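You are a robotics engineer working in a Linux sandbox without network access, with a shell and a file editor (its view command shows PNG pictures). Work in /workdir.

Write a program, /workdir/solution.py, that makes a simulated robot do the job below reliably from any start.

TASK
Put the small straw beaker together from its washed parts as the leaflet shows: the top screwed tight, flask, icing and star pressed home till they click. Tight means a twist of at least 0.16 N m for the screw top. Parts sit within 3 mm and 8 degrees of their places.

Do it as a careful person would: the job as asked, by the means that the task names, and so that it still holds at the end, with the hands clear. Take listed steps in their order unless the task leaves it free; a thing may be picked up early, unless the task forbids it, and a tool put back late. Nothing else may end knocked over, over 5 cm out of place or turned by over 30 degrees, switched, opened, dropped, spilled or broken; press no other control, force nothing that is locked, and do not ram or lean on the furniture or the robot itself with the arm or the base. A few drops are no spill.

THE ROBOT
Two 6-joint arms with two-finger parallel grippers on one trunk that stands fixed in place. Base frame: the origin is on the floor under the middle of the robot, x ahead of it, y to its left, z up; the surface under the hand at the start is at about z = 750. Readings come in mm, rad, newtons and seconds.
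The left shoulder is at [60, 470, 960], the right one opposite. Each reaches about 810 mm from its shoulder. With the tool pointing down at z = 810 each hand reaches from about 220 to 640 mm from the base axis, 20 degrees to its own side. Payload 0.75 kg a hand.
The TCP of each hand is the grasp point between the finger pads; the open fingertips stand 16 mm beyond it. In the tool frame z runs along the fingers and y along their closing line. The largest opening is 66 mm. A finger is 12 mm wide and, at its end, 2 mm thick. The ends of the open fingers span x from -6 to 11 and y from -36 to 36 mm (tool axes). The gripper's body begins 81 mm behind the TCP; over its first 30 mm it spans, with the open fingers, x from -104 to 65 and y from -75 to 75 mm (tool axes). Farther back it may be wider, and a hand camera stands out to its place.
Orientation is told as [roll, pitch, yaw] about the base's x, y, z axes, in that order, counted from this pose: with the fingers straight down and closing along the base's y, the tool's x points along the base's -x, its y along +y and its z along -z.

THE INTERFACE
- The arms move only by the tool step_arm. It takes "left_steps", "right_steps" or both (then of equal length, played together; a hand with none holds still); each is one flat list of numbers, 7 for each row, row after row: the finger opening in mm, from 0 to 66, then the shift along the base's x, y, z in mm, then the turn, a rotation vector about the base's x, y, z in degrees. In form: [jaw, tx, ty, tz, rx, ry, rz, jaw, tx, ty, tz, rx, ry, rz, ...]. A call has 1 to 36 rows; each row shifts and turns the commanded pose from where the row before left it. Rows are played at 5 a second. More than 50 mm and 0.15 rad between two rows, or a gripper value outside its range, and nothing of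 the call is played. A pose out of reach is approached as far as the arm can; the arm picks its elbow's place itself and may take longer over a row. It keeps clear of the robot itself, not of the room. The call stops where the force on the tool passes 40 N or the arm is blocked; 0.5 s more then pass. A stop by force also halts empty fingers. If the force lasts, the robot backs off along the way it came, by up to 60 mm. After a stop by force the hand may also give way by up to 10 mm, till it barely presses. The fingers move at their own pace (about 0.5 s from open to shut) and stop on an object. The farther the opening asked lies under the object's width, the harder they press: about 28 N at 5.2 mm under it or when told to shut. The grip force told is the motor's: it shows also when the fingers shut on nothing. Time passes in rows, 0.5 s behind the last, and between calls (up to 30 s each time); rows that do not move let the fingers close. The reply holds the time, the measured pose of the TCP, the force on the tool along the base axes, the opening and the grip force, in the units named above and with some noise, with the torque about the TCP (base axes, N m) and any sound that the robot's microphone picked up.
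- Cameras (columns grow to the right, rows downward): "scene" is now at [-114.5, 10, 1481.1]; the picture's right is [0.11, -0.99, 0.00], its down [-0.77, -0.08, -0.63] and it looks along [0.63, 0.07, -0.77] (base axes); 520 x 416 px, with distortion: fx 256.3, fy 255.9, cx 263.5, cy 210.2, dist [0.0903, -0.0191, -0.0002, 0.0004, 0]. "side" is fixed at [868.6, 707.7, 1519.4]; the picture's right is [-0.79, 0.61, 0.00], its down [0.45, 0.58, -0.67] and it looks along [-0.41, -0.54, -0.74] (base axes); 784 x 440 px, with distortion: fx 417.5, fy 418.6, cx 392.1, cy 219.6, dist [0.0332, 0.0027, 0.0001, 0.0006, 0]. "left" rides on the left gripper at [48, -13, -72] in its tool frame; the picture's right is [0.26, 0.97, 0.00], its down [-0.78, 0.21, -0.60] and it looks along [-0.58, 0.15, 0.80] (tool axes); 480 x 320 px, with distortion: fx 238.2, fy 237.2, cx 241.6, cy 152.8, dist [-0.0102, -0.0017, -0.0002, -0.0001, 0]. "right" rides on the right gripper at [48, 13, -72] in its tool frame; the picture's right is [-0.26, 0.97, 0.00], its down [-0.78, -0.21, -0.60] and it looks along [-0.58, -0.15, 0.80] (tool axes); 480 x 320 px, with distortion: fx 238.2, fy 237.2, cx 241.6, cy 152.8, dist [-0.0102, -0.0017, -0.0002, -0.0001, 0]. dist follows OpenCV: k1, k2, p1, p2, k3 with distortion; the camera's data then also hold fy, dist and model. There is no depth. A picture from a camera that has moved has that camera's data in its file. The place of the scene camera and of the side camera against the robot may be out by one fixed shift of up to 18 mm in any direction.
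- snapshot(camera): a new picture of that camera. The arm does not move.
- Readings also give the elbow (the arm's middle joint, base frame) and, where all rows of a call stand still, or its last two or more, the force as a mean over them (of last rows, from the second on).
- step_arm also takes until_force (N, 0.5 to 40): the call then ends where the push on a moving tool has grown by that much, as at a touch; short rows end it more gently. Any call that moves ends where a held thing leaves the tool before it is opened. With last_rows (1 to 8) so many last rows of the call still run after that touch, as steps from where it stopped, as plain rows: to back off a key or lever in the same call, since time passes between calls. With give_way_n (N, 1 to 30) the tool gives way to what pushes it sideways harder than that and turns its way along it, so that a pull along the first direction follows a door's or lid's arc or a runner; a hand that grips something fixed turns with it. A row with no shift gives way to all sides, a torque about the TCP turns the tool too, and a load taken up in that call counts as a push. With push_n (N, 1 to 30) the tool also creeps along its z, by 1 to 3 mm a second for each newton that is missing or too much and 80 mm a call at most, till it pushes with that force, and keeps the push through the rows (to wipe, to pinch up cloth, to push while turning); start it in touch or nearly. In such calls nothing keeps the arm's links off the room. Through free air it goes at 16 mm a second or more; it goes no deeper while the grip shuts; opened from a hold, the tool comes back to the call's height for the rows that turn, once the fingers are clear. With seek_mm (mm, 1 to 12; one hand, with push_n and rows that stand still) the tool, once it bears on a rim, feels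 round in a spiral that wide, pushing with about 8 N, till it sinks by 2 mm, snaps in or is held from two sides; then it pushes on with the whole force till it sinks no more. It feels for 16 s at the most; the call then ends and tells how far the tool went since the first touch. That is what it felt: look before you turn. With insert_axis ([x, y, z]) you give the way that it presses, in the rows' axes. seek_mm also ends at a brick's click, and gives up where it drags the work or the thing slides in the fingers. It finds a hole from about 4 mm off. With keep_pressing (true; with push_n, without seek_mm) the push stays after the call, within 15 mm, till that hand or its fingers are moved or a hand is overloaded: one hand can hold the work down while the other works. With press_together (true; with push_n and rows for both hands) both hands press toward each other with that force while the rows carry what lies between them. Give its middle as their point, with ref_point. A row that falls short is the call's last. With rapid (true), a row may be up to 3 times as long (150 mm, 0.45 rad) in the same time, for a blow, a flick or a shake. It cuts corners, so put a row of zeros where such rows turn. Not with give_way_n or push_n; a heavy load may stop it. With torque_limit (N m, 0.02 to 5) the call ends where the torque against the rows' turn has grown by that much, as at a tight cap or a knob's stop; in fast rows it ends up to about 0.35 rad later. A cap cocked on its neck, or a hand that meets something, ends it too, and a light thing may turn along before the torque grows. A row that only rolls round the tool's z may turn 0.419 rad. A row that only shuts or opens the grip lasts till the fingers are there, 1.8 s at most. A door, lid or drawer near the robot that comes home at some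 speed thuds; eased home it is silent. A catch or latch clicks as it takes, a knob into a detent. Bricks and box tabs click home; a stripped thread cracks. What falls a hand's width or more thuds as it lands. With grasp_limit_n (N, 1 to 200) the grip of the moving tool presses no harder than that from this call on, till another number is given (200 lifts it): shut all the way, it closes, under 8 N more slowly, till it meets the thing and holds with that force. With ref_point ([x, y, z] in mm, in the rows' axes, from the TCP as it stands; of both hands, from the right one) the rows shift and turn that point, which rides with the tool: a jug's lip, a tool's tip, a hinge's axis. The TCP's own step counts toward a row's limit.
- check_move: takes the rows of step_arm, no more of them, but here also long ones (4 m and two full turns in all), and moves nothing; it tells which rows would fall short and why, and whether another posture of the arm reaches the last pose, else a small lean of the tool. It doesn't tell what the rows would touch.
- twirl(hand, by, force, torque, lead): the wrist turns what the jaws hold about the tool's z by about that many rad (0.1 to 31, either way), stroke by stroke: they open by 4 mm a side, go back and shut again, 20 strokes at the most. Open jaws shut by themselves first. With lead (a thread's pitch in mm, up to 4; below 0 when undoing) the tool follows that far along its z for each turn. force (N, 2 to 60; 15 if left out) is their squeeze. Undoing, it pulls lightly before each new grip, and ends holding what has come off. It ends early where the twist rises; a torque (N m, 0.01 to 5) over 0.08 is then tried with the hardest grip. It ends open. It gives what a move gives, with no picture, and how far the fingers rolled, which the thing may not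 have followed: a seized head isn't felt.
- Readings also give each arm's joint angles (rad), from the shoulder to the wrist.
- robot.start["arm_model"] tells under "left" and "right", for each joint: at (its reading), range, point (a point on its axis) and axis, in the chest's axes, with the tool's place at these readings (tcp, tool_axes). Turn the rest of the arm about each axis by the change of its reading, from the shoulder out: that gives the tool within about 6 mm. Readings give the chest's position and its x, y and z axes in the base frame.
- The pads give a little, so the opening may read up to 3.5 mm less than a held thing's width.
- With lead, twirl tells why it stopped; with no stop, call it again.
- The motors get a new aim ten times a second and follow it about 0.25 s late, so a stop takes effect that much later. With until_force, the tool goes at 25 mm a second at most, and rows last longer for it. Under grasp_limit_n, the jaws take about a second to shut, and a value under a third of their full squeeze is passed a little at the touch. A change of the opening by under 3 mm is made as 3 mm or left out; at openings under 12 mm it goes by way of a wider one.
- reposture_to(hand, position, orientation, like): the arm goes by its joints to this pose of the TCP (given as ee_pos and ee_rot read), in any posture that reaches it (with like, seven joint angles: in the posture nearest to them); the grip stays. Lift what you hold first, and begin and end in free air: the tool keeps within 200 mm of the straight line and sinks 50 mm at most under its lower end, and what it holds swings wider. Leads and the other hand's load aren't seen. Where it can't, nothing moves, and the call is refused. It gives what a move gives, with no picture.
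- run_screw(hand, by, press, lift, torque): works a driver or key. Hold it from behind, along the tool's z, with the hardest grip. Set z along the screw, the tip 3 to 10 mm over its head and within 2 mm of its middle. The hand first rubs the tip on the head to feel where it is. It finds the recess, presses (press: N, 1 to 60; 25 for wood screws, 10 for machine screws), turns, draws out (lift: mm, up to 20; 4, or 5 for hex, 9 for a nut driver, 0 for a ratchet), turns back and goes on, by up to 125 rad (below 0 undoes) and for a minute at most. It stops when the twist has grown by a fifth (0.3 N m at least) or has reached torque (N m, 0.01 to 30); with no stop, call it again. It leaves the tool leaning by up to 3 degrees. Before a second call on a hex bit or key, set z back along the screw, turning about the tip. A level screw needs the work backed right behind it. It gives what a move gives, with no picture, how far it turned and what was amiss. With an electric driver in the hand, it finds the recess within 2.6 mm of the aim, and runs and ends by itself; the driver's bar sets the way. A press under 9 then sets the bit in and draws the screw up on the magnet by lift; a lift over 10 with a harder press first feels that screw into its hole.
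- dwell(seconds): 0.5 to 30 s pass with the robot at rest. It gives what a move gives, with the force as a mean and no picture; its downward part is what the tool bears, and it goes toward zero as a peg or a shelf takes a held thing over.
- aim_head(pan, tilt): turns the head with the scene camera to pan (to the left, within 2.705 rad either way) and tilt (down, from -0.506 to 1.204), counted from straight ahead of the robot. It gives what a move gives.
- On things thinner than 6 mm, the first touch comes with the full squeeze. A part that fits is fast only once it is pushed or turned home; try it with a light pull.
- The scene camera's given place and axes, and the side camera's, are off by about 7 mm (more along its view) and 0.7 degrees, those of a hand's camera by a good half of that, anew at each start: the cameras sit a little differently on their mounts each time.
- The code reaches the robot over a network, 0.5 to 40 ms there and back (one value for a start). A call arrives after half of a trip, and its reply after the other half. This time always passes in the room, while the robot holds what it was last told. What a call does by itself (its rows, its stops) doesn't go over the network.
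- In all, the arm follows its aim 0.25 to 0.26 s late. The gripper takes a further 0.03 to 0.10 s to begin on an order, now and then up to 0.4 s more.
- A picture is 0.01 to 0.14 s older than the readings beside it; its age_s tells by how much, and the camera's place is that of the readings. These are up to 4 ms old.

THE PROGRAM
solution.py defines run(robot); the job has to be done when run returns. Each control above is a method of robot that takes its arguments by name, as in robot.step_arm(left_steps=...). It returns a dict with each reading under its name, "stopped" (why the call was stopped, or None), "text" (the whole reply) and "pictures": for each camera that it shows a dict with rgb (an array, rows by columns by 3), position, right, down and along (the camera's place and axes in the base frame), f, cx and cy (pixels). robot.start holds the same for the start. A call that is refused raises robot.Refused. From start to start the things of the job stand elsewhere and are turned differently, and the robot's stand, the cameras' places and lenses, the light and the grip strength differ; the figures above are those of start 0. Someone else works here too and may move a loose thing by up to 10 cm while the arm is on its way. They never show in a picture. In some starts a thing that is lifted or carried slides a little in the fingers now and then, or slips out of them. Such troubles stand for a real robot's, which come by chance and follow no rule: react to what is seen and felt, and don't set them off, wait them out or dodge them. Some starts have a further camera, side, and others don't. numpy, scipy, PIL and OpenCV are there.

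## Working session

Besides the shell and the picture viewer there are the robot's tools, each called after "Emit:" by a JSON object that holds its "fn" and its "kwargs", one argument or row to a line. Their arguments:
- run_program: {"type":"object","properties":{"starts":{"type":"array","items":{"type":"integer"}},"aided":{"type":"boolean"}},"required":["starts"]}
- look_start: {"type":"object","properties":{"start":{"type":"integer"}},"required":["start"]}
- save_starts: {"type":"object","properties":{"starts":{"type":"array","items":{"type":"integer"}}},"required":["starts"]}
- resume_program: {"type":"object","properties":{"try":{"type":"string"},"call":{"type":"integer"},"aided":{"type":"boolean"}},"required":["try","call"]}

Start 0 reads:
t: 0.0
left_ee_pos: [318.5, 152.8, 1042.5]
left_ee_rot: [0.015, 0.014, -0.003]
left_ft_force: [0.0, 0.2, -0.5]
left_wrist_torque: [-0.02, -0.02, 0.04]
left_width: 66.1
left_gripper_force: 0.1
left_joint angles: [0.887, 0.183, 0.0, 1.393, 0.002, 1.587, 0.881]
left_elbow: [131.9, 382.0, 1244.0]
right_ee_pos: [323.6, -141.8, 1045.6]
right_ee_rot: [-0.014, 0.012, 0.005]
right_ft_force: [0.4, 0.8, -0.3]
right_wrist_torque: [0.0, -0.01, 0.01]
right_width: 66.1
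right_gripper_force: 0.0
right_joint angles: [0.894, 0.225, 0.0, 1.325, 0.002, 1.611, 0.888]
right_elbow: [138.2, -372.9, 1238.9]
chest position: [0.1, 0.0, 959.8]
chest axes: [[1.0, 0.0, 0.0], [0.0, 1.0, 0.0], [0.0, 0.0, 1.0]]
head pan, tilt: [0.108, 0.883]
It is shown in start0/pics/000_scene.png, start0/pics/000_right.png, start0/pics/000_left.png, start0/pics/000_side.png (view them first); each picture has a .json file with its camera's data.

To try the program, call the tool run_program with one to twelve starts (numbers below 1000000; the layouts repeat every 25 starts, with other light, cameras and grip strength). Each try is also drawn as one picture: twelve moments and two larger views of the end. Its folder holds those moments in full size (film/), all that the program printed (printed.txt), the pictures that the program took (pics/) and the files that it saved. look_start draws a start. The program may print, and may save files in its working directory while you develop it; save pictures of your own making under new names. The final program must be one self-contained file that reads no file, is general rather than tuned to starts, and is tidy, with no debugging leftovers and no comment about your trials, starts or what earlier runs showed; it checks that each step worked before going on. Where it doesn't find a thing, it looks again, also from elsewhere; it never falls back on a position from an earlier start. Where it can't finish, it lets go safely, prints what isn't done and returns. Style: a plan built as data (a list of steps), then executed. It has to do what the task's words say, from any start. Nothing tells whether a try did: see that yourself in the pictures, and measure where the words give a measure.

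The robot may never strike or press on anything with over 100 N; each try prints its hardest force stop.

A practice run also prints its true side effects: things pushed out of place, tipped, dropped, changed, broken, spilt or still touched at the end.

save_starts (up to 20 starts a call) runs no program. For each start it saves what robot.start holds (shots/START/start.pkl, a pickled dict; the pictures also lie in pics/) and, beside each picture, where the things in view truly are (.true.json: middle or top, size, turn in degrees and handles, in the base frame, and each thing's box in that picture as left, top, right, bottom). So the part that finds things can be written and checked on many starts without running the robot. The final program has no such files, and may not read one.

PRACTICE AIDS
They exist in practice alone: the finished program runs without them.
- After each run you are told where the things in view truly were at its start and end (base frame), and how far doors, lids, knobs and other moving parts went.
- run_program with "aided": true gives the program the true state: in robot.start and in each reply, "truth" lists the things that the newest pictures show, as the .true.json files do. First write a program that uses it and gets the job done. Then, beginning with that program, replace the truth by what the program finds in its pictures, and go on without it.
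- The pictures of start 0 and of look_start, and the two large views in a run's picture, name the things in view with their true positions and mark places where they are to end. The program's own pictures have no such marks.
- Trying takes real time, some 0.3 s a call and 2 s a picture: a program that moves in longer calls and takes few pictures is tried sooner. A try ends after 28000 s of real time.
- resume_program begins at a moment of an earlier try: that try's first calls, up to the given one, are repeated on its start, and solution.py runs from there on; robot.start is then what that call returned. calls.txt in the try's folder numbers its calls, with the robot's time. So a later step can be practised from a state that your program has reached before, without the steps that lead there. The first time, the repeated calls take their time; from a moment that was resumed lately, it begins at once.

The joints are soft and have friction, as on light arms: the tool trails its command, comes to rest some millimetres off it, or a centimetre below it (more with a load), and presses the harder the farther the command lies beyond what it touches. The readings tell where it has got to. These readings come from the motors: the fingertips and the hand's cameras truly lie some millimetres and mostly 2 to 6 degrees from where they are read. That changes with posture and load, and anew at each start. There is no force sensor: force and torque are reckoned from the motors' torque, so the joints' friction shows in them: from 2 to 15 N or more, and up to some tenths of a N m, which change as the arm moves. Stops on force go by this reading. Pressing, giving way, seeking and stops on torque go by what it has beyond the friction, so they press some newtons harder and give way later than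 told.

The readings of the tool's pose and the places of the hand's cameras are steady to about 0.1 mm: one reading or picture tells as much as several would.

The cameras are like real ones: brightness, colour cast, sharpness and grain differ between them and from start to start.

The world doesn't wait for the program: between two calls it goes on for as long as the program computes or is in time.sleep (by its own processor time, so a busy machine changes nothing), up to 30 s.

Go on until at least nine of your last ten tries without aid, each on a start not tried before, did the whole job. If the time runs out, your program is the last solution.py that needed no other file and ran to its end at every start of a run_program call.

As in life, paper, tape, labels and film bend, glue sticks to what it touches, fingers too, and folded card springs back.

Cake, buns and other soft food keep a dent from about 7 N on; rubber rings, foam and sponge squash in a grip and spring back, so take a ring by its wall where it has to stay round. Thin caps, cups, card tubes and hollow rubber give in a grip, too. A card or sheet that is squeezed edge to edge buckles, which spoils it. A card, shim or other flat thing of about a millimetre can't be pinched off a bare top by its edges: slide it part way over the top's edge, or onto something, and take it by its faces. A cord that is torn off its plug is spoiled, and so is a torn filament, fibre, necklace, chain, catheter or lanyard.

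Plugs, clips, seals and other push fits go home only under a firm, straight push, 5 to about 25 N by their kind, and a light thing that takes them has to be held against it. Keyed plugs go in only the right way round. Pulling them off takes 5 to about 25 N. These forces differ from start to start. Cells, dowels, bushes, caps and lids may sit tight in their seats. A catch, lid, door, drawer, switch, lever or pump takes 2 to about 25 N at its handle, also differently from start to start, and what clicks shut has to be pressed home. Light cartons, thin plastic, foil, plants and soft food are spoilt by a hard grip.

```bash
cd /workdir; ls -laR . | head -50; for f in start0/pics/*.json; do echo $f; cat $f; echo; done; nproc; free -g; python3 -c "import cv2, scipy, numpy; print(cv2.__version__, scipy.__version__, numpy.__version__)"; pip list 2>/dev/null
```

```text
.:
total 16
drwxr-xr-x  4 agent agent 4096 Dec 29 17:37 .
drwxr-xr-x 22 root  root  4096 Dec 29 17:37 ..
drwxr-xr-x  2 agent agent 4096 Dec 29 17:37 pics
drwxr-xr-x  3 agent agent 4096 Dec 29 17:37 start0

./pics:
total 8
drwxr-xr-x 2 agent agent 4096 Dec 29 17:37 .
drwxr-xr-x 4 agent agent 4096 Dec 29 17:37 ..

./start0:
total 12
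drwxr-xr-x 3 agent agent 4096 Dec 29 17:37 .
drwxr-xr-x 4 agent agent 4096 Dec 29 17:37 ..
drwxr-xr-x 2 agent agent 4096 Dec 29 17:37 pics

./start0/pics:
total 1152
drwxr-xr-x 2 agent agent   4096 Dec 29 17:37 .
drwxr-xr-x 3 agent agent   4096 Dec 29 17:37 ..
-rw-r--r-- 1 agent agent    277 Jan  1  1970 000_left.json
-rw-r--r-- 1 agent agent 197290 Jan  1  1970 000_left.png
-rw-r--r-- 1 agent agent    277 Jan  1  1970 000_right.json
-rw-r--r-- 1 agent agent 199585 Jan  1  1970 000_right.png
-rw-r--r-- 1 agent agent    274 Jan  1  1970 000_scene.json
-rw-r--r-- 1 agent agent 271688 Jan  1  1970 000_scene.png
-rw-r--r-- 1 agent agent    270 Jan  1  1970 000_side.json
-rw-r--r-- 1 agent agent 475468 Jan  1  1970 000_side.png
start0/pics/000_left.json
{"position": [271.5, 138.7, 1115.7], "right": [-0.2532, 0.9673, 0.0174], "down": [0.7851, 0.1949, 0.5879], "along": [0.5653, 0.1625, -0.8088], "f": 238.2, "cx": 241.6, "cy": 152.8, "fy": 237.2, "dist": [-0.0102, -0.0017, -0.0002, -0.0001, 0], "model": "radial", "age_s": 0.048}
start0/pics/000_right.json
{"position": [277.3, -127.6, 1118.4], "right": [0.2505, 0.968, -0.018], "down": [0.7846, -0.192, 0.5894], "along": [0.5671, -0.1618, -0.8076], "f": 238.2, "cx": 241.6, "cy": 152.8, "fy": 237.2, "dist": [-0.0102, -0.0017, -0.0002, -0.0001, 0], "model": "radial", "age_s": 0.042}
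start0/pics/000_scene.json
{"position": [-114.5, 10.0, 1481.1], "right": [0.1073, -0.9942, 0.0], "down": [-0.7684, -0.0829, -0.6346], "along": [0.6309, 0.0681, -0.7729], "f": 256.3, "cx": 263.5, "cy": 210.2, "fy": 255.9, "dist": [0.0903, -0.0191, -0.0002, 0.0004, 0], "model": "radial", "age_s": 0.03}
start0/pics/000_side.json
{"position": [868.6, 707.7, 1519.4], "right": [-0.7927, 0.6095, 0.0], "down": [0.4498, 0.585, -0.6749], "along": [-0.4114, -0.535, -0.738], "f": 417.5, "cx": 392.1, "cy": 219.6, "fy": 418.6, "dist": [0.0332, 0.0027, 0.0001, 0.0006, 0], "model": "radial", "age_s": 0.082}
2
               total        used        free      shared  buff/cache   available
Mem:               3           0           3           0           0           3
Swap:              0           0           0
4.12.0 1.16.1 2.3.5
```

View /workdir/start0/pics/000_scene.png

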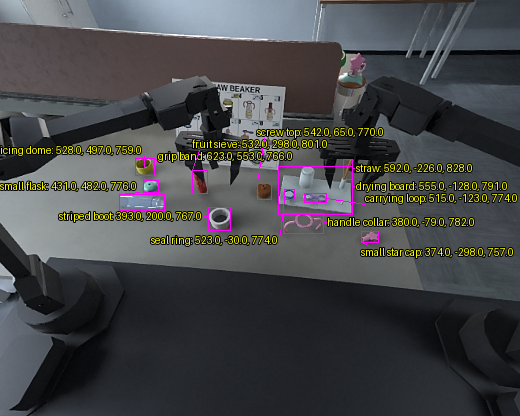

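View /workdir/start0/pics/000_side.png

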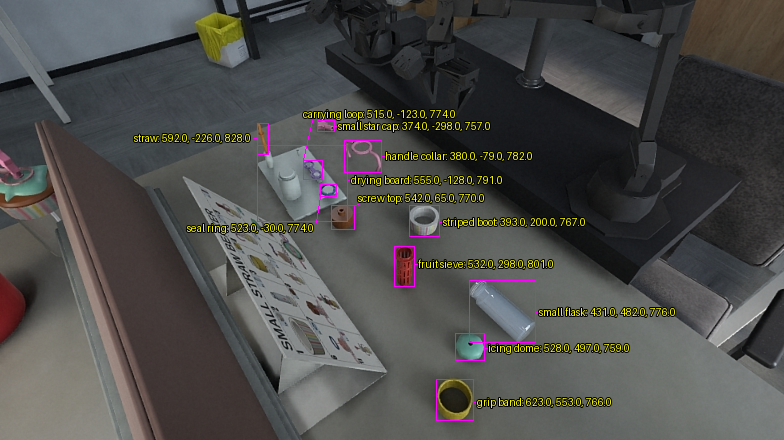

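View /workdir/start0/pics/000_left.png

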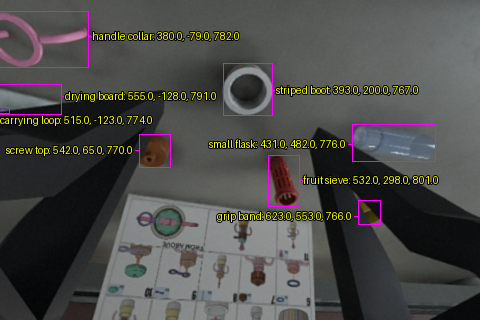

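View /workdir/start0/pics/000_right.png

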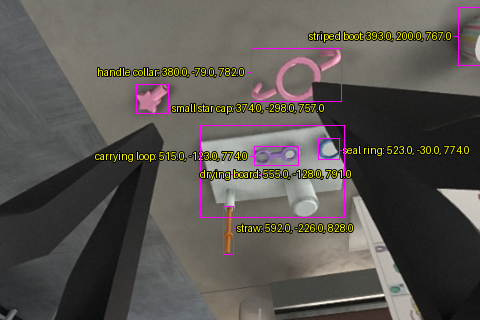

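Emit:
{"fn": "save_starts", "kwargs": {
  "starts": [0,1,2,3,4,5,6,7,8,9,10,11,12,13,14,15,16,17,18,19]
}}

```text
shots/0: start.pkl, pics/000_scene.true.json, pics/000_right.true.json, pics/000_left.true.json, pics/000_side.true.json
shots/1: start.pkl, pics/000_scene.true.json, pics/000_right.true.json, pics/000_left.true.json, pics/000_side.true.json
shots/2: start.pkl, pics/000_scene.true.json, pics/000_right.true.json, pics/000_left.true.json, pics/000_side.true.json
shots/3: start.pkl, pics/000_scene.true.json, pics/000_right.true.json, pics/000_left.true.json, pics/000_side.true.json
shots/4: start.pkl, pics/000_scene.true.json, pics/000_right.true.json, pics/000_left.true.json, pics/000_side.true.json
shots/5: start.pkl, pics/000_scene.true.json, pics/000_right.true.json, pics/000_left.true.json, pics/000_side.true.json
shots/6: start.pkl, pics/000_scene.true.json, pics/000_right.true.json, pics/000_left.true.json, pics/000_side.true.json
shots/7: start.pkl, pics/000_scene.true.json, pics/000_right.true.json, pics/000_left.true.json, pics/000_side.true.json
shots/8: start.pkl, pics/000_scene.true.json, pics/000_right.true.json, pics/000_left.true.json, pics/000_side.true.json
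shots/9: start.pkl, pics/000_scene.true.json, pics/000_right.true.json, pics/000_left.true.json, pics/000_side.true.json
shots/10: start.pkl, pics/000_scene.true.json, pics/000_right.true.json, pics/000_left.true.json, pics/000_side.true.json
shots/11: start.pkl, pics/000_scene.true.json, pics/000_right.true.json, pics/000_left.true.json, pics/000_side.true.json
shots/12: start.pkl, pics/000_scene.true.json, pics/000_right.true.json, pics/000_left.true.json, pics/000_side.true.json
shots/13: start.pkl, pics/000_scene.true.json, pics/000_right.true.json, pics/000_left.true.json, pics/000_side.true.json
shots/14: start.pkl, pics/000_scene.true.json, pics/000_right.true.json, pics/000_left.true.json, pics/000_side.true.json
shots/15: start.pkl, pics/000_scene.true.json, pics/000_right.true.json, pics/000_left.true.json, pics/000_side.true.json
shots/16: start.pkl, pics/000_scene.true.json, pics/000_right.true.json, pics/000_left.true.json, pics/000_side.true.json
shots/17: start.pkl, pics/000_scene.true.json, pics/000_right.true.json, pics/000_left.true.json, pics/000_side.true.json
shots/18: start.pkl, pics/000_scene.true.json, pics/000_right.true.json, pics/000_left.true.json, pics/000_side.true.json
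shots/19: start.pkl, pics/000_scene.true.json, pics/000_right.true.json, pics/000_left.true.json, pics/000_side.true.json
```

Emit:
{"fn": "save_starts", "kwargs": {
  "starts": [20,21,22,23,24]
}}

```text
shots/20: start.pkl, pics/000_scene.true.json, pics/000_right.true.json, pics/000_left.true.json, pics/000_side.true.json
shots/21: start.pkl, pics/000_scene.true.json, pics/000_right.true.json, pics/000_left.true.json, pics/000_side.true.json
shots/22: start.pkl, pics/000_scene.true.json, pics/000_right.true.json, pics/000_left.true.json, pics/000_side.true.json
shots/23: start.pkl, pics/000_scene.true.json, pics/000_right.true.json, pics/000_left.true.json, pics/000_side.true.json
shots/24: start.pkl, pics/000_scene.true.json, pics/000_right.true.json, pics/000_left.true.json, pics/000_side.true.json
```

```bash
cd /workdir; mkdir -p dev view; cat > dev/mont.py <<'E'
import sys, cv2, numpy as np
def mont(files, cols, scale=1.0, labels=None):
    ims=[cv2.imread(f) if isinstance(f,str) else f for f in files]
    ims=[cv2.resize(i,None,fx=scale,fy=scale,interpolation=cv2.INTER_CUBIC if scale>1 else cv2.INTER_AREA) for i in ims]
    h=max(i.shape[0] for i in ims); w=max(i.shape[1] for i in ims)
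    rows=(len(ims)+cols-1)//cols
    out=np.zeros((rows*h,cols*w,3),np.uint8)
    for k,i in enumerate(ims):
        r,c=divmod(k,cols); out[r*h:r*h+i.shape[0],c*w:c*w+i.shape[1]]=i
        l=labels[k] if labels else (files[k].split('/')[-1] if isinstance(files[k],str) else str(k))
        cv2.putText(out,l,(c*w+3,r*h+14),0,0.45,(0,255,255),1)
    return out
if __name__=='__main__':
    cv2.imwrite(sys.argv[1],mont(sys.argv[4:],int(sys.argv[2]),float(sys.argv[3])))
E
python3 - <<'E'
import sys; sys.path.insert(0,'dev')
from mont import *
import json,glob
ims=[cv2.imread(f'shots/{s}/pics/000_side.png') for s in range(6)]
cv2.imwrite('view/a.png',mont(ims,2,1.2))
for s in range(25):
    th={}
    for f in glob.glob(f'shots/{s}/pics/*.true.json'):
        for t in json.load(open(f))['things']: th[t['name']]=t
    print('==',s)
    if s<6:
      for n in sorted(th):
        t=th[n]; print('  ',n,t['centre'],t['size'],t['yaw'],t['tilt'],t['foot_top_z'])
    else: print(len(th))
E
```

```text
== 0
   carrying loop [515.0, -123.0, 774.0] [78.0, 30.0, 5.0] -95.0 0 [772.0, 777.0]
   drying board [555.0, -128.0, 791.0] [260.0, 150.0, 82.0] -95.0 0 [750.0, 832.0]
   fruit sieve [532.0, 298.0, 801.0] [41.0, 41.0, 102.0] 67.0 0 [750.0, 851.0]
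   grip band [623.0, 553.0, 766.0] [60.0, 60.0, 32.0] 165.0 0 [750.0, 782.0]
   handle collar [380.0, -79.0, 782.0] [134.0, 56.0, 67.0] 105.0 0 [749.0, 815.0]
   icing dome [528.0, 497.0, 759.0] [52.0, 52.0, 18.0] -134.0 0 [750.0, 767.0]
   screw top [542.0, 65.0, 770.0] [55.0, 55.0, 40.0] 173.0 0 [750.0, 789.0]
   seal ring [523.0, -30.0, 774.0] [41.0, 41.0, 5.0] -95.0 0 [772.0, 777.0]
   small flask [431.0, 482.0, 776.0] [52.0, 52.0, 134.0] -87.0 90 [750.0, 802.0]
   small star cap [374.0, -298.0, 757.0] [40.0, 15.0, 58.0] 24.0 93 [748.0, 766.0]
   straw [592.0, -226.0, 828.0] [15.0, 15.0, 140.0] -95.0 0 [758.0, 898.0]
   striped boot [393.0, 200.0, 767.0] [72.0, 72.0, 35.0] -32.0 0 [750.0, 785.0]
== 1
   carrying loop [516.0, -61.0, 774.0] [78.0, 30.0, 5.0] -91.0 0 [772.0, 777.0]
   drying board [556.0, -63.0, 791.0] [260.0, 150.0, 82.0] -91.0 0 [750.0, 832.0]
   fruit sieve [603.0, 363.0, 801.0] [41.0, 41.0, 102.0] -22.0 0 [750.0, 851.0]
   grip band [501.0, 455.0, 766.0] [60.0, 60.0, 32.0] 44.0 0 [750.0, 782.0]
   handle collar [522.0, -237.0, 786.0] [134.0, 56.0, 67.0] 84.0 5 [747.0, 824.0]
   icing dome [385.0, 662.0, 759.0] [52.0, 52.0, 18.0] 74.0 0 [750.0, 767.0]
   leaflet [760.0, 265.0, 883.0] [420.0, 193.0, 265.0] -91.0 0 [750.0, 1015.0]
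   screw top [408.0, 279.0, 770.0] [55.0, 55.0, 40.0] -79.0 0 [750.0, 789.0]
   seal ring [518.0, 33.0, 774.0] [41.0, 41.0, 5.0] -91.0 0 [772.0, 777.0]
   small flask [677.0, 631.0, 776.0] [52.0, 52.0, 134.0] 65.0 90 [750.0, 802.0]
   small star cap [345.0, 183.0, 757.0] [40.0, 15.0, 58.0] -56.0 93 [748.0, 767.0]
   straw [599.0, -159.0, 828.0] [15.0, 15.0, 140.0] -91.0 0 [758.0, 898.0]
   striped boot [474.0, 183.0, 767.0] [72.0, 72.0, 35.0] -105.0 0 [750.0, 785.0]
== 2
   carrying loop [440.0, -70.0, 774.0] [78.0, 30.0, 5.0] -105.0 0 [772.0, 777.0]
   drying board [479.0, -81.0, 791.0] [260.0, 150.0, 82.0] -105.0 0 [750.0, 832.0]
   fruit sieve [444.0, 390.0, 801.0] [41.0, 41.0, 102.0] 8.0 0 [750.0, 851.0]
   grip band [498.0, 465.0, 766.0] [60.0, 60.0, 32.0] 176.0 0 [750.0, 782.0]
   handle collar [583.0, -108.0, 786.0] [134.0, 56.0, 67.0] 14.0 5 [747.0, 824.0]
   icing dome [467.0, 566.0, 759.0] [52.0, 52.0, 18.0] 109.0 0 [750.0, 767.0]
   screw top [448.0, 178.0, 770.0] [55.0, 55.0, 40.0] -48.0 0 [750.0, 789.0]
   seal ring [464.0, 21.0, 774.0] [41.0, 41.0, 5.0] -105.0 0 [772.0, 777.0]
   small flask [753.0, 549.0, 776.0] [52.0, 52.0, 134.0] 22.0 90 [750.0, 802.0]
   small star cap [521.0, 25.0, 765.0] [40.0, 15.0, 58.0] 61.0 93 [756.0, 774.0]
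   straw [498.0, -185.0, 828.0] [15.0, 15.0, 140.0] -105.0 0 [758.0, 898.0]
   striped boot [506.0, 286.0, 767.0] [72.0, 72.0, 35.0] 8.0 0 [750.0, 785.0]
== 3
   carrying loop [505.0, -173.0, 774.0] [78.0, 30.0, 5.0] -88.0 0 [772.0, 777.0]
   drying board [545.0, -173.0, 791.0] [260.0, 150.0, 82.0] -88.0 0 [750.0, 832.0]
   fruit sieve [561.0, 403.0, 801.0] [41.0, 41.0, 102.0] 17.0 0 [750.0, 851.0]
   grip band [367.0, 336.0, 766.0] [60.0, 60.0, 32.0] -96.0 0 [750.0, 782.0]
   handle collar [658.0, -155.0, 765.0] [134.0, 56.0, 67.0] 42.0 68 [726.0, 805.0]
   icing dome [578.0, 294.0, 759.0] [52.0, 52.0, 18.0] 70.0 0 [750.0, 767.0]
   screw top [557.0, 99.0, 770.0] [55.0, 55.0, 40.0] 160.0 0 [750.0, 789.0]
   seal ring [501.0, -79.0, 774.0] [41.0, 41.0, 5.0] -88.0 0 [772.0, 777.0]
   small flask [371.0, 174.0, 776.0] [52.0, 52.0, 134.0] -115.0 90 [750.0, 802.0]
   small star cap [347.0, -37.0, 757.0] [40.0, 15.0, 58.0] -48.0 93 [748.0, 766.0]
   straw [594.0, -266.0, 828.0] [15.0, 15.0, 140.0] -88.0 0 [758.0, 898.0]
   striped boot [483.0, 243.0, 767.0] [72.0, 72.0, 35.0] 169.0 0 [750.0, 785.0]
== 4
   carrying loop [390.0, -145.0, 774.0] [78.0, 30.0, 5.0] -91.0 0 [772.0, 777.0]
   drying board [430.0, -147.0, 791.0] [260.0, 150.0, 82.0] -91.0 0 [750.0, 832.0]
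   fruit sieve [399.0, 396.0, 801.0] [41.0, 41.0, 102.0] 165.0 0 [750.0, 851.0]
   grip band [271.0, 310.0, 766.0] [60.0, 60.0, 32.0] -5.0 0 [750.0, 782.0]
   handle collar [620.0, -186.0, 782.0] [134.0, 56.0, 67.0] 87.0 0 [749.0, 815.0]
   icing dome [454.0, 482.0, 759.0] [52.0, 52.0, 18.0] 176.0 0 [750.0, 767.0]
   leaflet [686.0, 237.0, 883.0] [420.0, 193.0, 265.0] -88.0 0 [750.0, 1015.0]
   screw top [308.0, 133.0, 770.0] [55.0, 55.0, 40.0] 26.0 0 [750.0, 789.0]
   seal ring [392.0, -51.0, 774.0] [41.0, 41.0, 5.0] -91.0 0 [772.0, 777.0]
   small flask [320.0, 563.0, 776.0] [52.0, 52.0, 134.0] 79.0 90 [750.0, 802.0]
   small star cap [432.0, 65.0, 757.0] [40.0, 15.0, 58.0] -24.0 93 [748.0, 767.0]
   straw [474.0, -242.0, 828.0] [15.0, 15.0, 140.0] -91.0 0 [758.0, 898.0]
   striped boot [416.0, 204.0, 767.0] [72.0, 72.0, 35.0] -57.0 0 [750.0, 785.0]
== 5
   carrying loop [511.0, -98.0, 774.0] [78.0, 30.0, 5.0] -91.0 0 [772.0, 777.0]
   drying board [551.0, -100.0, 791.0] [260.0, 150.0, 82.0] -91.0 0 [750.0, 832.0]
   fruit sieve [475.0, 515.0, 801.0] [41.0, 41.0, 102.0] 44.0 0 [750.0, 851.0]
   grip band [452.0, 308.0, 766.0] [60.0, 60.0, 32.0] 83.0 0 [750.0, 782.0]
   handle collar [614.0, -266.0, 782.0] [134.0, 56.0, 67.0] 17.0 0 [749.0, 815.0]
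   icing dome [379.0, 398.0, 759.0] [52.0, 52.0, 18.0] -166.0 0 [750.0, 767.0]
   screw top [470.0, 81.0, 770.0] [55.0, 55.0, 40.0] -76.0 0 [750.0, 789.0]
   seal ring [513.0, -4.0, 774.0] [41.0, 41.0, 5.0] -91.0 0 [772.0, 777.0]
   small flask [484.0, 195.0, 776.0] [52.0, 52.0, 134.0] -148.0 90 [750.0, 802.0]
   small star cap [613.0, -119.0, 765.0] [40.0, 15.0, 58.0] -89.0 93 [756.0, 774.0]
   straw [594.0, -196.0, 828.0] [15.0, 15.0, 140.0] -91.0 0 [758.0, 898.0]
   striped boot [364.0, 74.0, 767.0] [72.0, 72.0, 35.0] 17.0 0 [750.0, 785.0]
== 6
12
== 7
13
== 8
13
== 9
13
== 10
13
== 11
12
== 12
13
== 13
12
== 14
12
== 15
13
== 16
13
== 17
12
== 18
12
== 19
12
== 20
12
== 21
13
== 22
12
== 23
12
== 24
13
```

View /workdir/view/a.png

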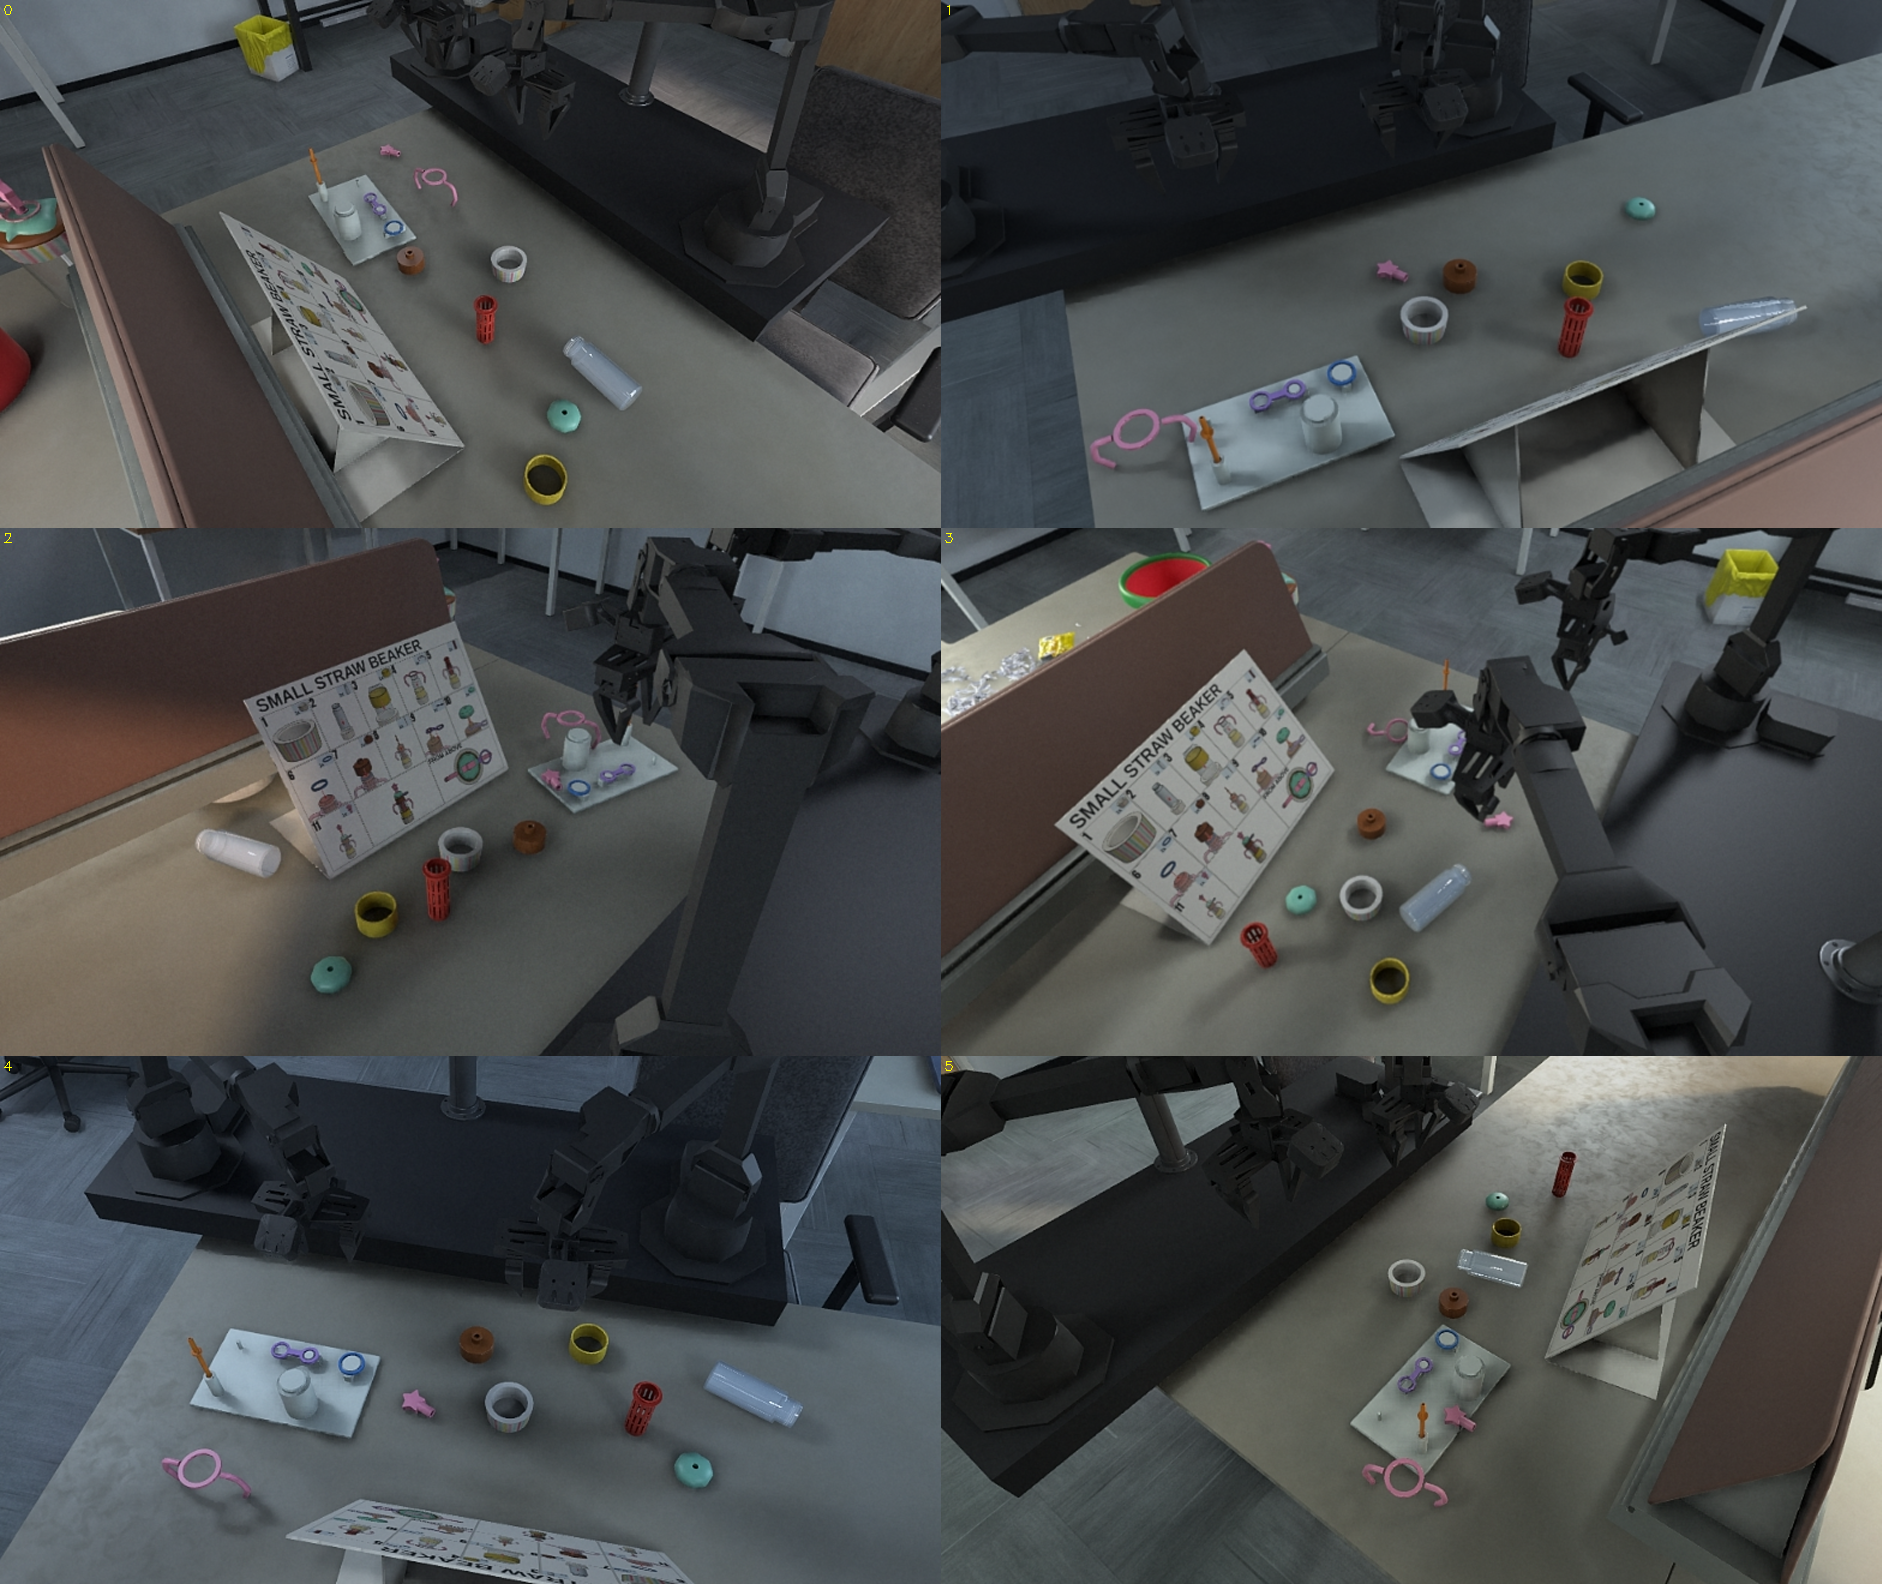

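```bash
cd /workdir; python3 - <<'E'
import sys; sys.path.insert(0,'dev')
from mont import *
import json,glob,os
T={}
for s in range(25):
    th={}
    for f in glob.glob(f'shots/{s}/pics/*.true.json'):
        for t in json.load(open(f))['things']: th[t['name']]=t
    T[s]=th
names=sorted(set(n for th in T.values() for n in th))
for n in names:
    print(n)
    print('  '+' | '.join(f"{s}:{int(T[s][n]['centre'][0])},{int(T[s][n]['centre'][1])},{int(T[s][n]['centre'][2])} y{int(T[s][n]['yaw'])}"+(f" t{T[s][n]['tilt']}" if T[s][n]['tilt'] else '') for s in T if n in T[s]))
ims=[cv2.imread(f'shots/{s}/pics/000_side.png') for s in range(6,25)]
cv2.imwrite('view/a.png',mont(ims[:9],3,0.85,[str(i) for i in range(6,15)]))
cv2.imwrite('view/b.png',mont(ims[9:],3,0.85,[str(i) for i in range(15,25)]))
E
```

```text
carrying loop
  0:515,-123,774 y-95 | 1:516,-61,774 y-91 | 2:440,-70,774 y-105 | 3:505,-173,774 y-88 | 4:390,-145,774 y-91 | 5:511,-98,774 y-91 | 6:510,-139,774 y-90 | 7:467,-106,774 y-96 | 8:463,-33,774 y-89 | 9:533,-193,774 y-82 | 10:510,-189,774 y-90 | 11:419,-104,774 y-104 | 12:378,-259,774 y-72 | 13:438,-178,774 y-93 | 14:412,-151,774 y-79 | 15:518,-124,774 y-91 | 16:430,-131,774 y-86 | 17:441,-123,774 y-95 | 18:509,-131,774 y-92 | 19:522,-195,774 y-90 | 20:494,-55,774 y-86 | 21:520,-109,774 y-90 | 22:514,-170,774 y-92 | 23:488,-146,774 y-97 | 24:355,-92,774 y-120
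drying board
  0:555,-128,791 y-95 | 1:556,-63,791 y-91 | 2:479,-81,791 y-105 | 3:545,-173,791 y-88 | 4:430,-147,791 y-91 | 5:551,-100,791 y-91 | 6:550,-140,791 y-90 | 7:507,-111,791 y-96 | 8:503,-33,791 y-89 | 9:573,-188,791 y-82 | 10:550,-190,791 y-90 | 11:457,-114,791 y-104 | 12:417,-247,791 y-72 | 13:478,-181,791 y-93 | 14:451,-145,791 y-79 | 15:558,-126,791 y-91 | 16:470,-129,791 y-86 | 17:481,-128,791 y-95 | 18:549,-133,791 y-92 | 19:562,-196,791 y-90 | 20:534,-54,791 y-86 | 21:560,-110,791 y-90 | 22:554,-172,791 y-92 | 23:528,-152,791 y-97 | 24:389,-112,791 y-120
fruit sieve
  0:532,298,801 y67 | 1:603,363,801 y-22 | 2:444,390,801 y8 | 3:561,403,801 y17 | 4:399,396,801 y165 | 5:475,515,801 y44 | 6:682,515,801 y5 | 7:563,592,801 y83 | 8:504,298,801 y12 | 9:406,327,801 y-154 | 10:562,151,801 y-145 | 11:693,484,801 y-149 | 12:406,464,801 y13 | 13:424,210,801 y76 | 14:522,104,801 y-6 | 15:360,113,801 y123 | 16:508,468,801 y-92 | 17:538,404,801 y-115 | 18:472,296,801 y-13 | 19:529,174,801 y1 | 20:630,649,801 y-77 | 21:490,98,801 y93 | 22:533,577,801 y-120 | 23:540,454,801 y-48 | 24:501,579,801 y-45
grip band
  0:623,553,766 y165 | 1:501,455,766 y44 | 2:498,465,766 y176 | 3:367,336,766 y-96 | 4:271,310,766 y-5 | 5:452,308,766 y83 | 6:530,342,766 y63 | 7:509,353,766 y103 | 8:400,305,766 y-180 | 9:375,195,766 y146 | 10:387,412,766 y65 | 11:283,301,766 y-19 | 12:372,208,766 y-107 | 13:494,407,766 y165 | 14:483,199,766 y21 | 15:441,524,766 y-12 | 16:396,218,766 y124 | 17:439,276,766 y-71 | 18:574,259,766 y-124 | 19:375,472,766 y-66 | 20:345,512,766 y95 | 21:495,651,766 y-87 | 22:380,145,766 y-16 | 23:399,383,766 y-94 | 24:323,624,766 y109
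handle collar
  0:380,-79,782 y105 | 1:522,-237,786 y84 t5 | 2:583,-108,786 y14 t5 | 3:658,-155,765 y42 t68 | 4:620,-186,782 y87 | 5:614,-266,782 y17 | 6:433,-223,782 y-92 | 7:613,-332,782 y-164 | 8:456,-213,782 y0 | 9:426,-120,782 y103 | 10:690,-218,782 y113 | 11:336,-18,782 y36 | 12:578,-312,782 y148 | 13:377,62,782 y49 | 14:327,-213,782 y-43 | 15:388,-121,782 y-66 | 16:365,32,782 y13 | 17:333,-71,782 y-105 | 18:692,-208,782 y17 | 19:424,-319,782 y-102 | 20:669,-200,782 y-93 | 21:399,28,782 y-176 | 22:377,-2,782 y150 | 23:521,54,782 y-162 | 24:497,115,782 y175
icing dome
  0:528,497,759 y-134 | 1:385,662,759 y74 | 2:467,566,759 y109 | 3:578,294,759 y70 | 4:454,482,759 y176 | 5:379,398,759 y-166 | 6:438,446,759 y-104 | 7:282,216,759 y-171 | 8:555,630,759 y73 | 9:572,502,759 y-126 | 10:569,407,759 y-169 | 11:397,327,759 y-132 | 12:570,390,759 y-164 | 13:670,489,759 y-174 | 14:356,497,759 y-162 | 15:343,389,759 y-136 | 16:364,382,759 y135 | 17:600,539,759 y-25 | 18:644,398,759 y39 | 19:534,501,759 y103 | 20:519,510,759 y-93 | 21:389,466,759 y41 | 22:534,346,759 y-106 | 23:336,499,759 y-24 | 24:418,592,759 y32
leaflet
  1:760,265,883 y-91 | 4:686,237,883 y-88 | 7:770,98,883 y-81 | 8:728,261,883 y-88 | 9:759,231,883 y-97 | 10:760,213,883 y-80 | 12:702,121,883 y-88 | 15:752,273,883 y-75 | 16:735,154,883 y-91 | 21:731,259,883 y-98 | 24:719,237,883 y-82
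screw top
  0:542,65,770 y173 | 1:408,279,770 y-79 | 2:448,178,770 y-48 | 3:557,99,770 y160 | 4:308,133,770 y26 | 5:470,81,770 y-76 | 6:459,239,770 y-102 | 7:479,167,770 y-29 | 8:508,464,770 y-27 | 9:490,580,770 y0 | 10:337,119,770 y-162 | 11:527,442,770 y-139 | 12:375,23,770 y158 | 13:307,247,770 y-99 | 14:361,372,770 y-23 | 15:436,235,770 y171 | 16:473,371,770 y-11 | 17:543,99,770 y70 | 18:362,213,770 y-85 | 19:668,405,770 y-94 | 20:557,167,770 y17 | 21:515,208,770 y-115 | 22:368,260,770 y17 | 23:541,179,770 y-164 | 24:475,260,770 y-3
seal ring
  0:523,-30,774 y-95 | 1:518,33,774 y-91 | 2:464,21,774 y-105 | 3:501,-79,774 y-88 | 4:392,-51,774 y-91 | 5:513,-4,774 y-91 | 6:510,-45,774 y-90 | 7:477,-12,774 y-96 | 8:461,61,774 y-89 | 9:520,-99,774 y-82 | 10:510,-95,774 y-90 | 11:441,-13,774 y-104 | 12:349,-169,774 y-72 | 13:443,-84,774 y-93 | 14:395,-59,774 y-79 | 15:520,-30,774 y-91 | 16:424,-37,774 y-86 | 17:450,-30,774 y-95 | 18:513,-37,774 y-92 | 19:522,-101,774 y-90 | 20:487,38,774 y-86 | 21:520,-15,774 y-90 | 22:517,-76,774 y-92 | 23:500,-52,774 y-97 | 24:401,-10,774 y-120
small flask
  0:431,482,776 y-87 t90 | 1:677,631,776 y65 t90 | 2:753,549,776 y22 t90 | 3:371,174,776 y-115 t90 | 4:320,563,776 y79 t90 | 5:484,195,776 y-148 t90 | 6:554,69,776 y163 t90 | 7:576,200,776 y-98 t90 | 8:346,584,776 y-43 t90 | 9:412,59,776 y-92 t90 | 10:540,18,776 y15 t90 | 11:592,257,776 y24 t90 | 12:521,189,776 y-101 t90 | 13:530,51,776 y3 t90 | 14:599,264,776 y120 t90 | 15:537,223,776 y83 t90 | 16:538,259,776 y-20 t90 | 17:373,98,776 y16 t90 | 18:357,365,776 y-154 t90 | 19:363,264,776 y177 t90 | 20:349,253,776 y-80 t90 | 21:363,218,776 y-50 t90 | 22:523,108,776 y80 t90 | 23:572,339,776 y-43 t90 | 24:495,337,776 y-27 t90
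small star cap
  0:374,-298,757 y24 t93 | 1:345,183,757 y-56 t93 | 2:521,25,765 y61 t93 | 3:347,-37,757 y-48 t93 | 4:432,65,757 y-24 t93 | 5:613,-119,765 y-89 t93 | 6:686,-168,757 y22 t93 | 7:513,-109,765 y79 t93 | 8:348,9,757 y13 t93 | 9:584,-317,765 y84 t95 | 10:370,-76,757 y97 t93 | 11:701,-221,757 y-30 t93 | 12:440,-365,765 y-76 t93 | 13:680,-208,757 y92 t93 | 14:512,-181,765 y-148 t93 | 15:538,81,757 y-13 t93 | 16:509,-331,757 y45 t93 | 17:679,-253,757 y171 t93 | 18:326,-119,757 y-37 t93 | 19:447,-30,757 y-91 t93 | 20:375,56,757 y-150 t93 | 21:416,-148,757 y-18 t93 | 22:417,-142,757 y63 t93 | 23:671,-137,757 y-119 t93 | 24:502,-52,765 y-116 t93
straw
  0:592,-226,828 y-95 | 1:599,-159,828 y-91 | 2:498,-185,828 y-105 | 3:594,-266,828 y-88 | 4:474,-242,828 y-91 | 5:594,-196,828 y-91 | 6:595,-235,828 y-90 | 7:542,-210,828 y-96 | 8:549,-127,828 y-89 | 9:631,-276,828 y-82 | 10:595,-285,828 y-90 | 11:478,-217,828 y-104 | 12:489,-323,828 y-72 | 13:518,-278,828 y-93 | 14:513,-230,828 y-79 | 15:601,-222,828 y-91 | 16:521,-221,828 y-86 | 17:517,-227,828 y-95 | 18:591,-230,828 y-92 | 19:607,-291,828 y-90 | 20:586,-145,828 y-86 | 21:605,-205,828 y-90 | 22:595,-269,828 y-92 | 23:561,-251,828 y-97 | 24:381,-217,828 y-120
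striped boot
  0:393,200,767 y-32 | 1:474,183,767 y-105 | 2:506,286,767 y8 | 3:483,243,767 y169 | 4:416,204,767 y-57 | 5:364,74,767 y17 | 6:339,48,767 y-44 | 7:628,429,767 y60 | 8:512,182,767 y13 | 9:538,272,767 y-27 | 10:438,216,767 y163 | 11:430,114,767 y22 | 12:444,330,767 y147 | 13:529,227,767 y64 | 14:370,108,767 y-149 | 15:480,352,767 y108 | 16:571,98,767 y156 | 17:552,202,767 y77 | 18:550,150,767 y-148 | 19:551,355,767 y6 | 20:582,293,767 y-18 | 21:505,480,767 y-2 | 22:580,254,767 y-97 | 23:371,220,767 y-90 | 24:419,449,767 y-9
```

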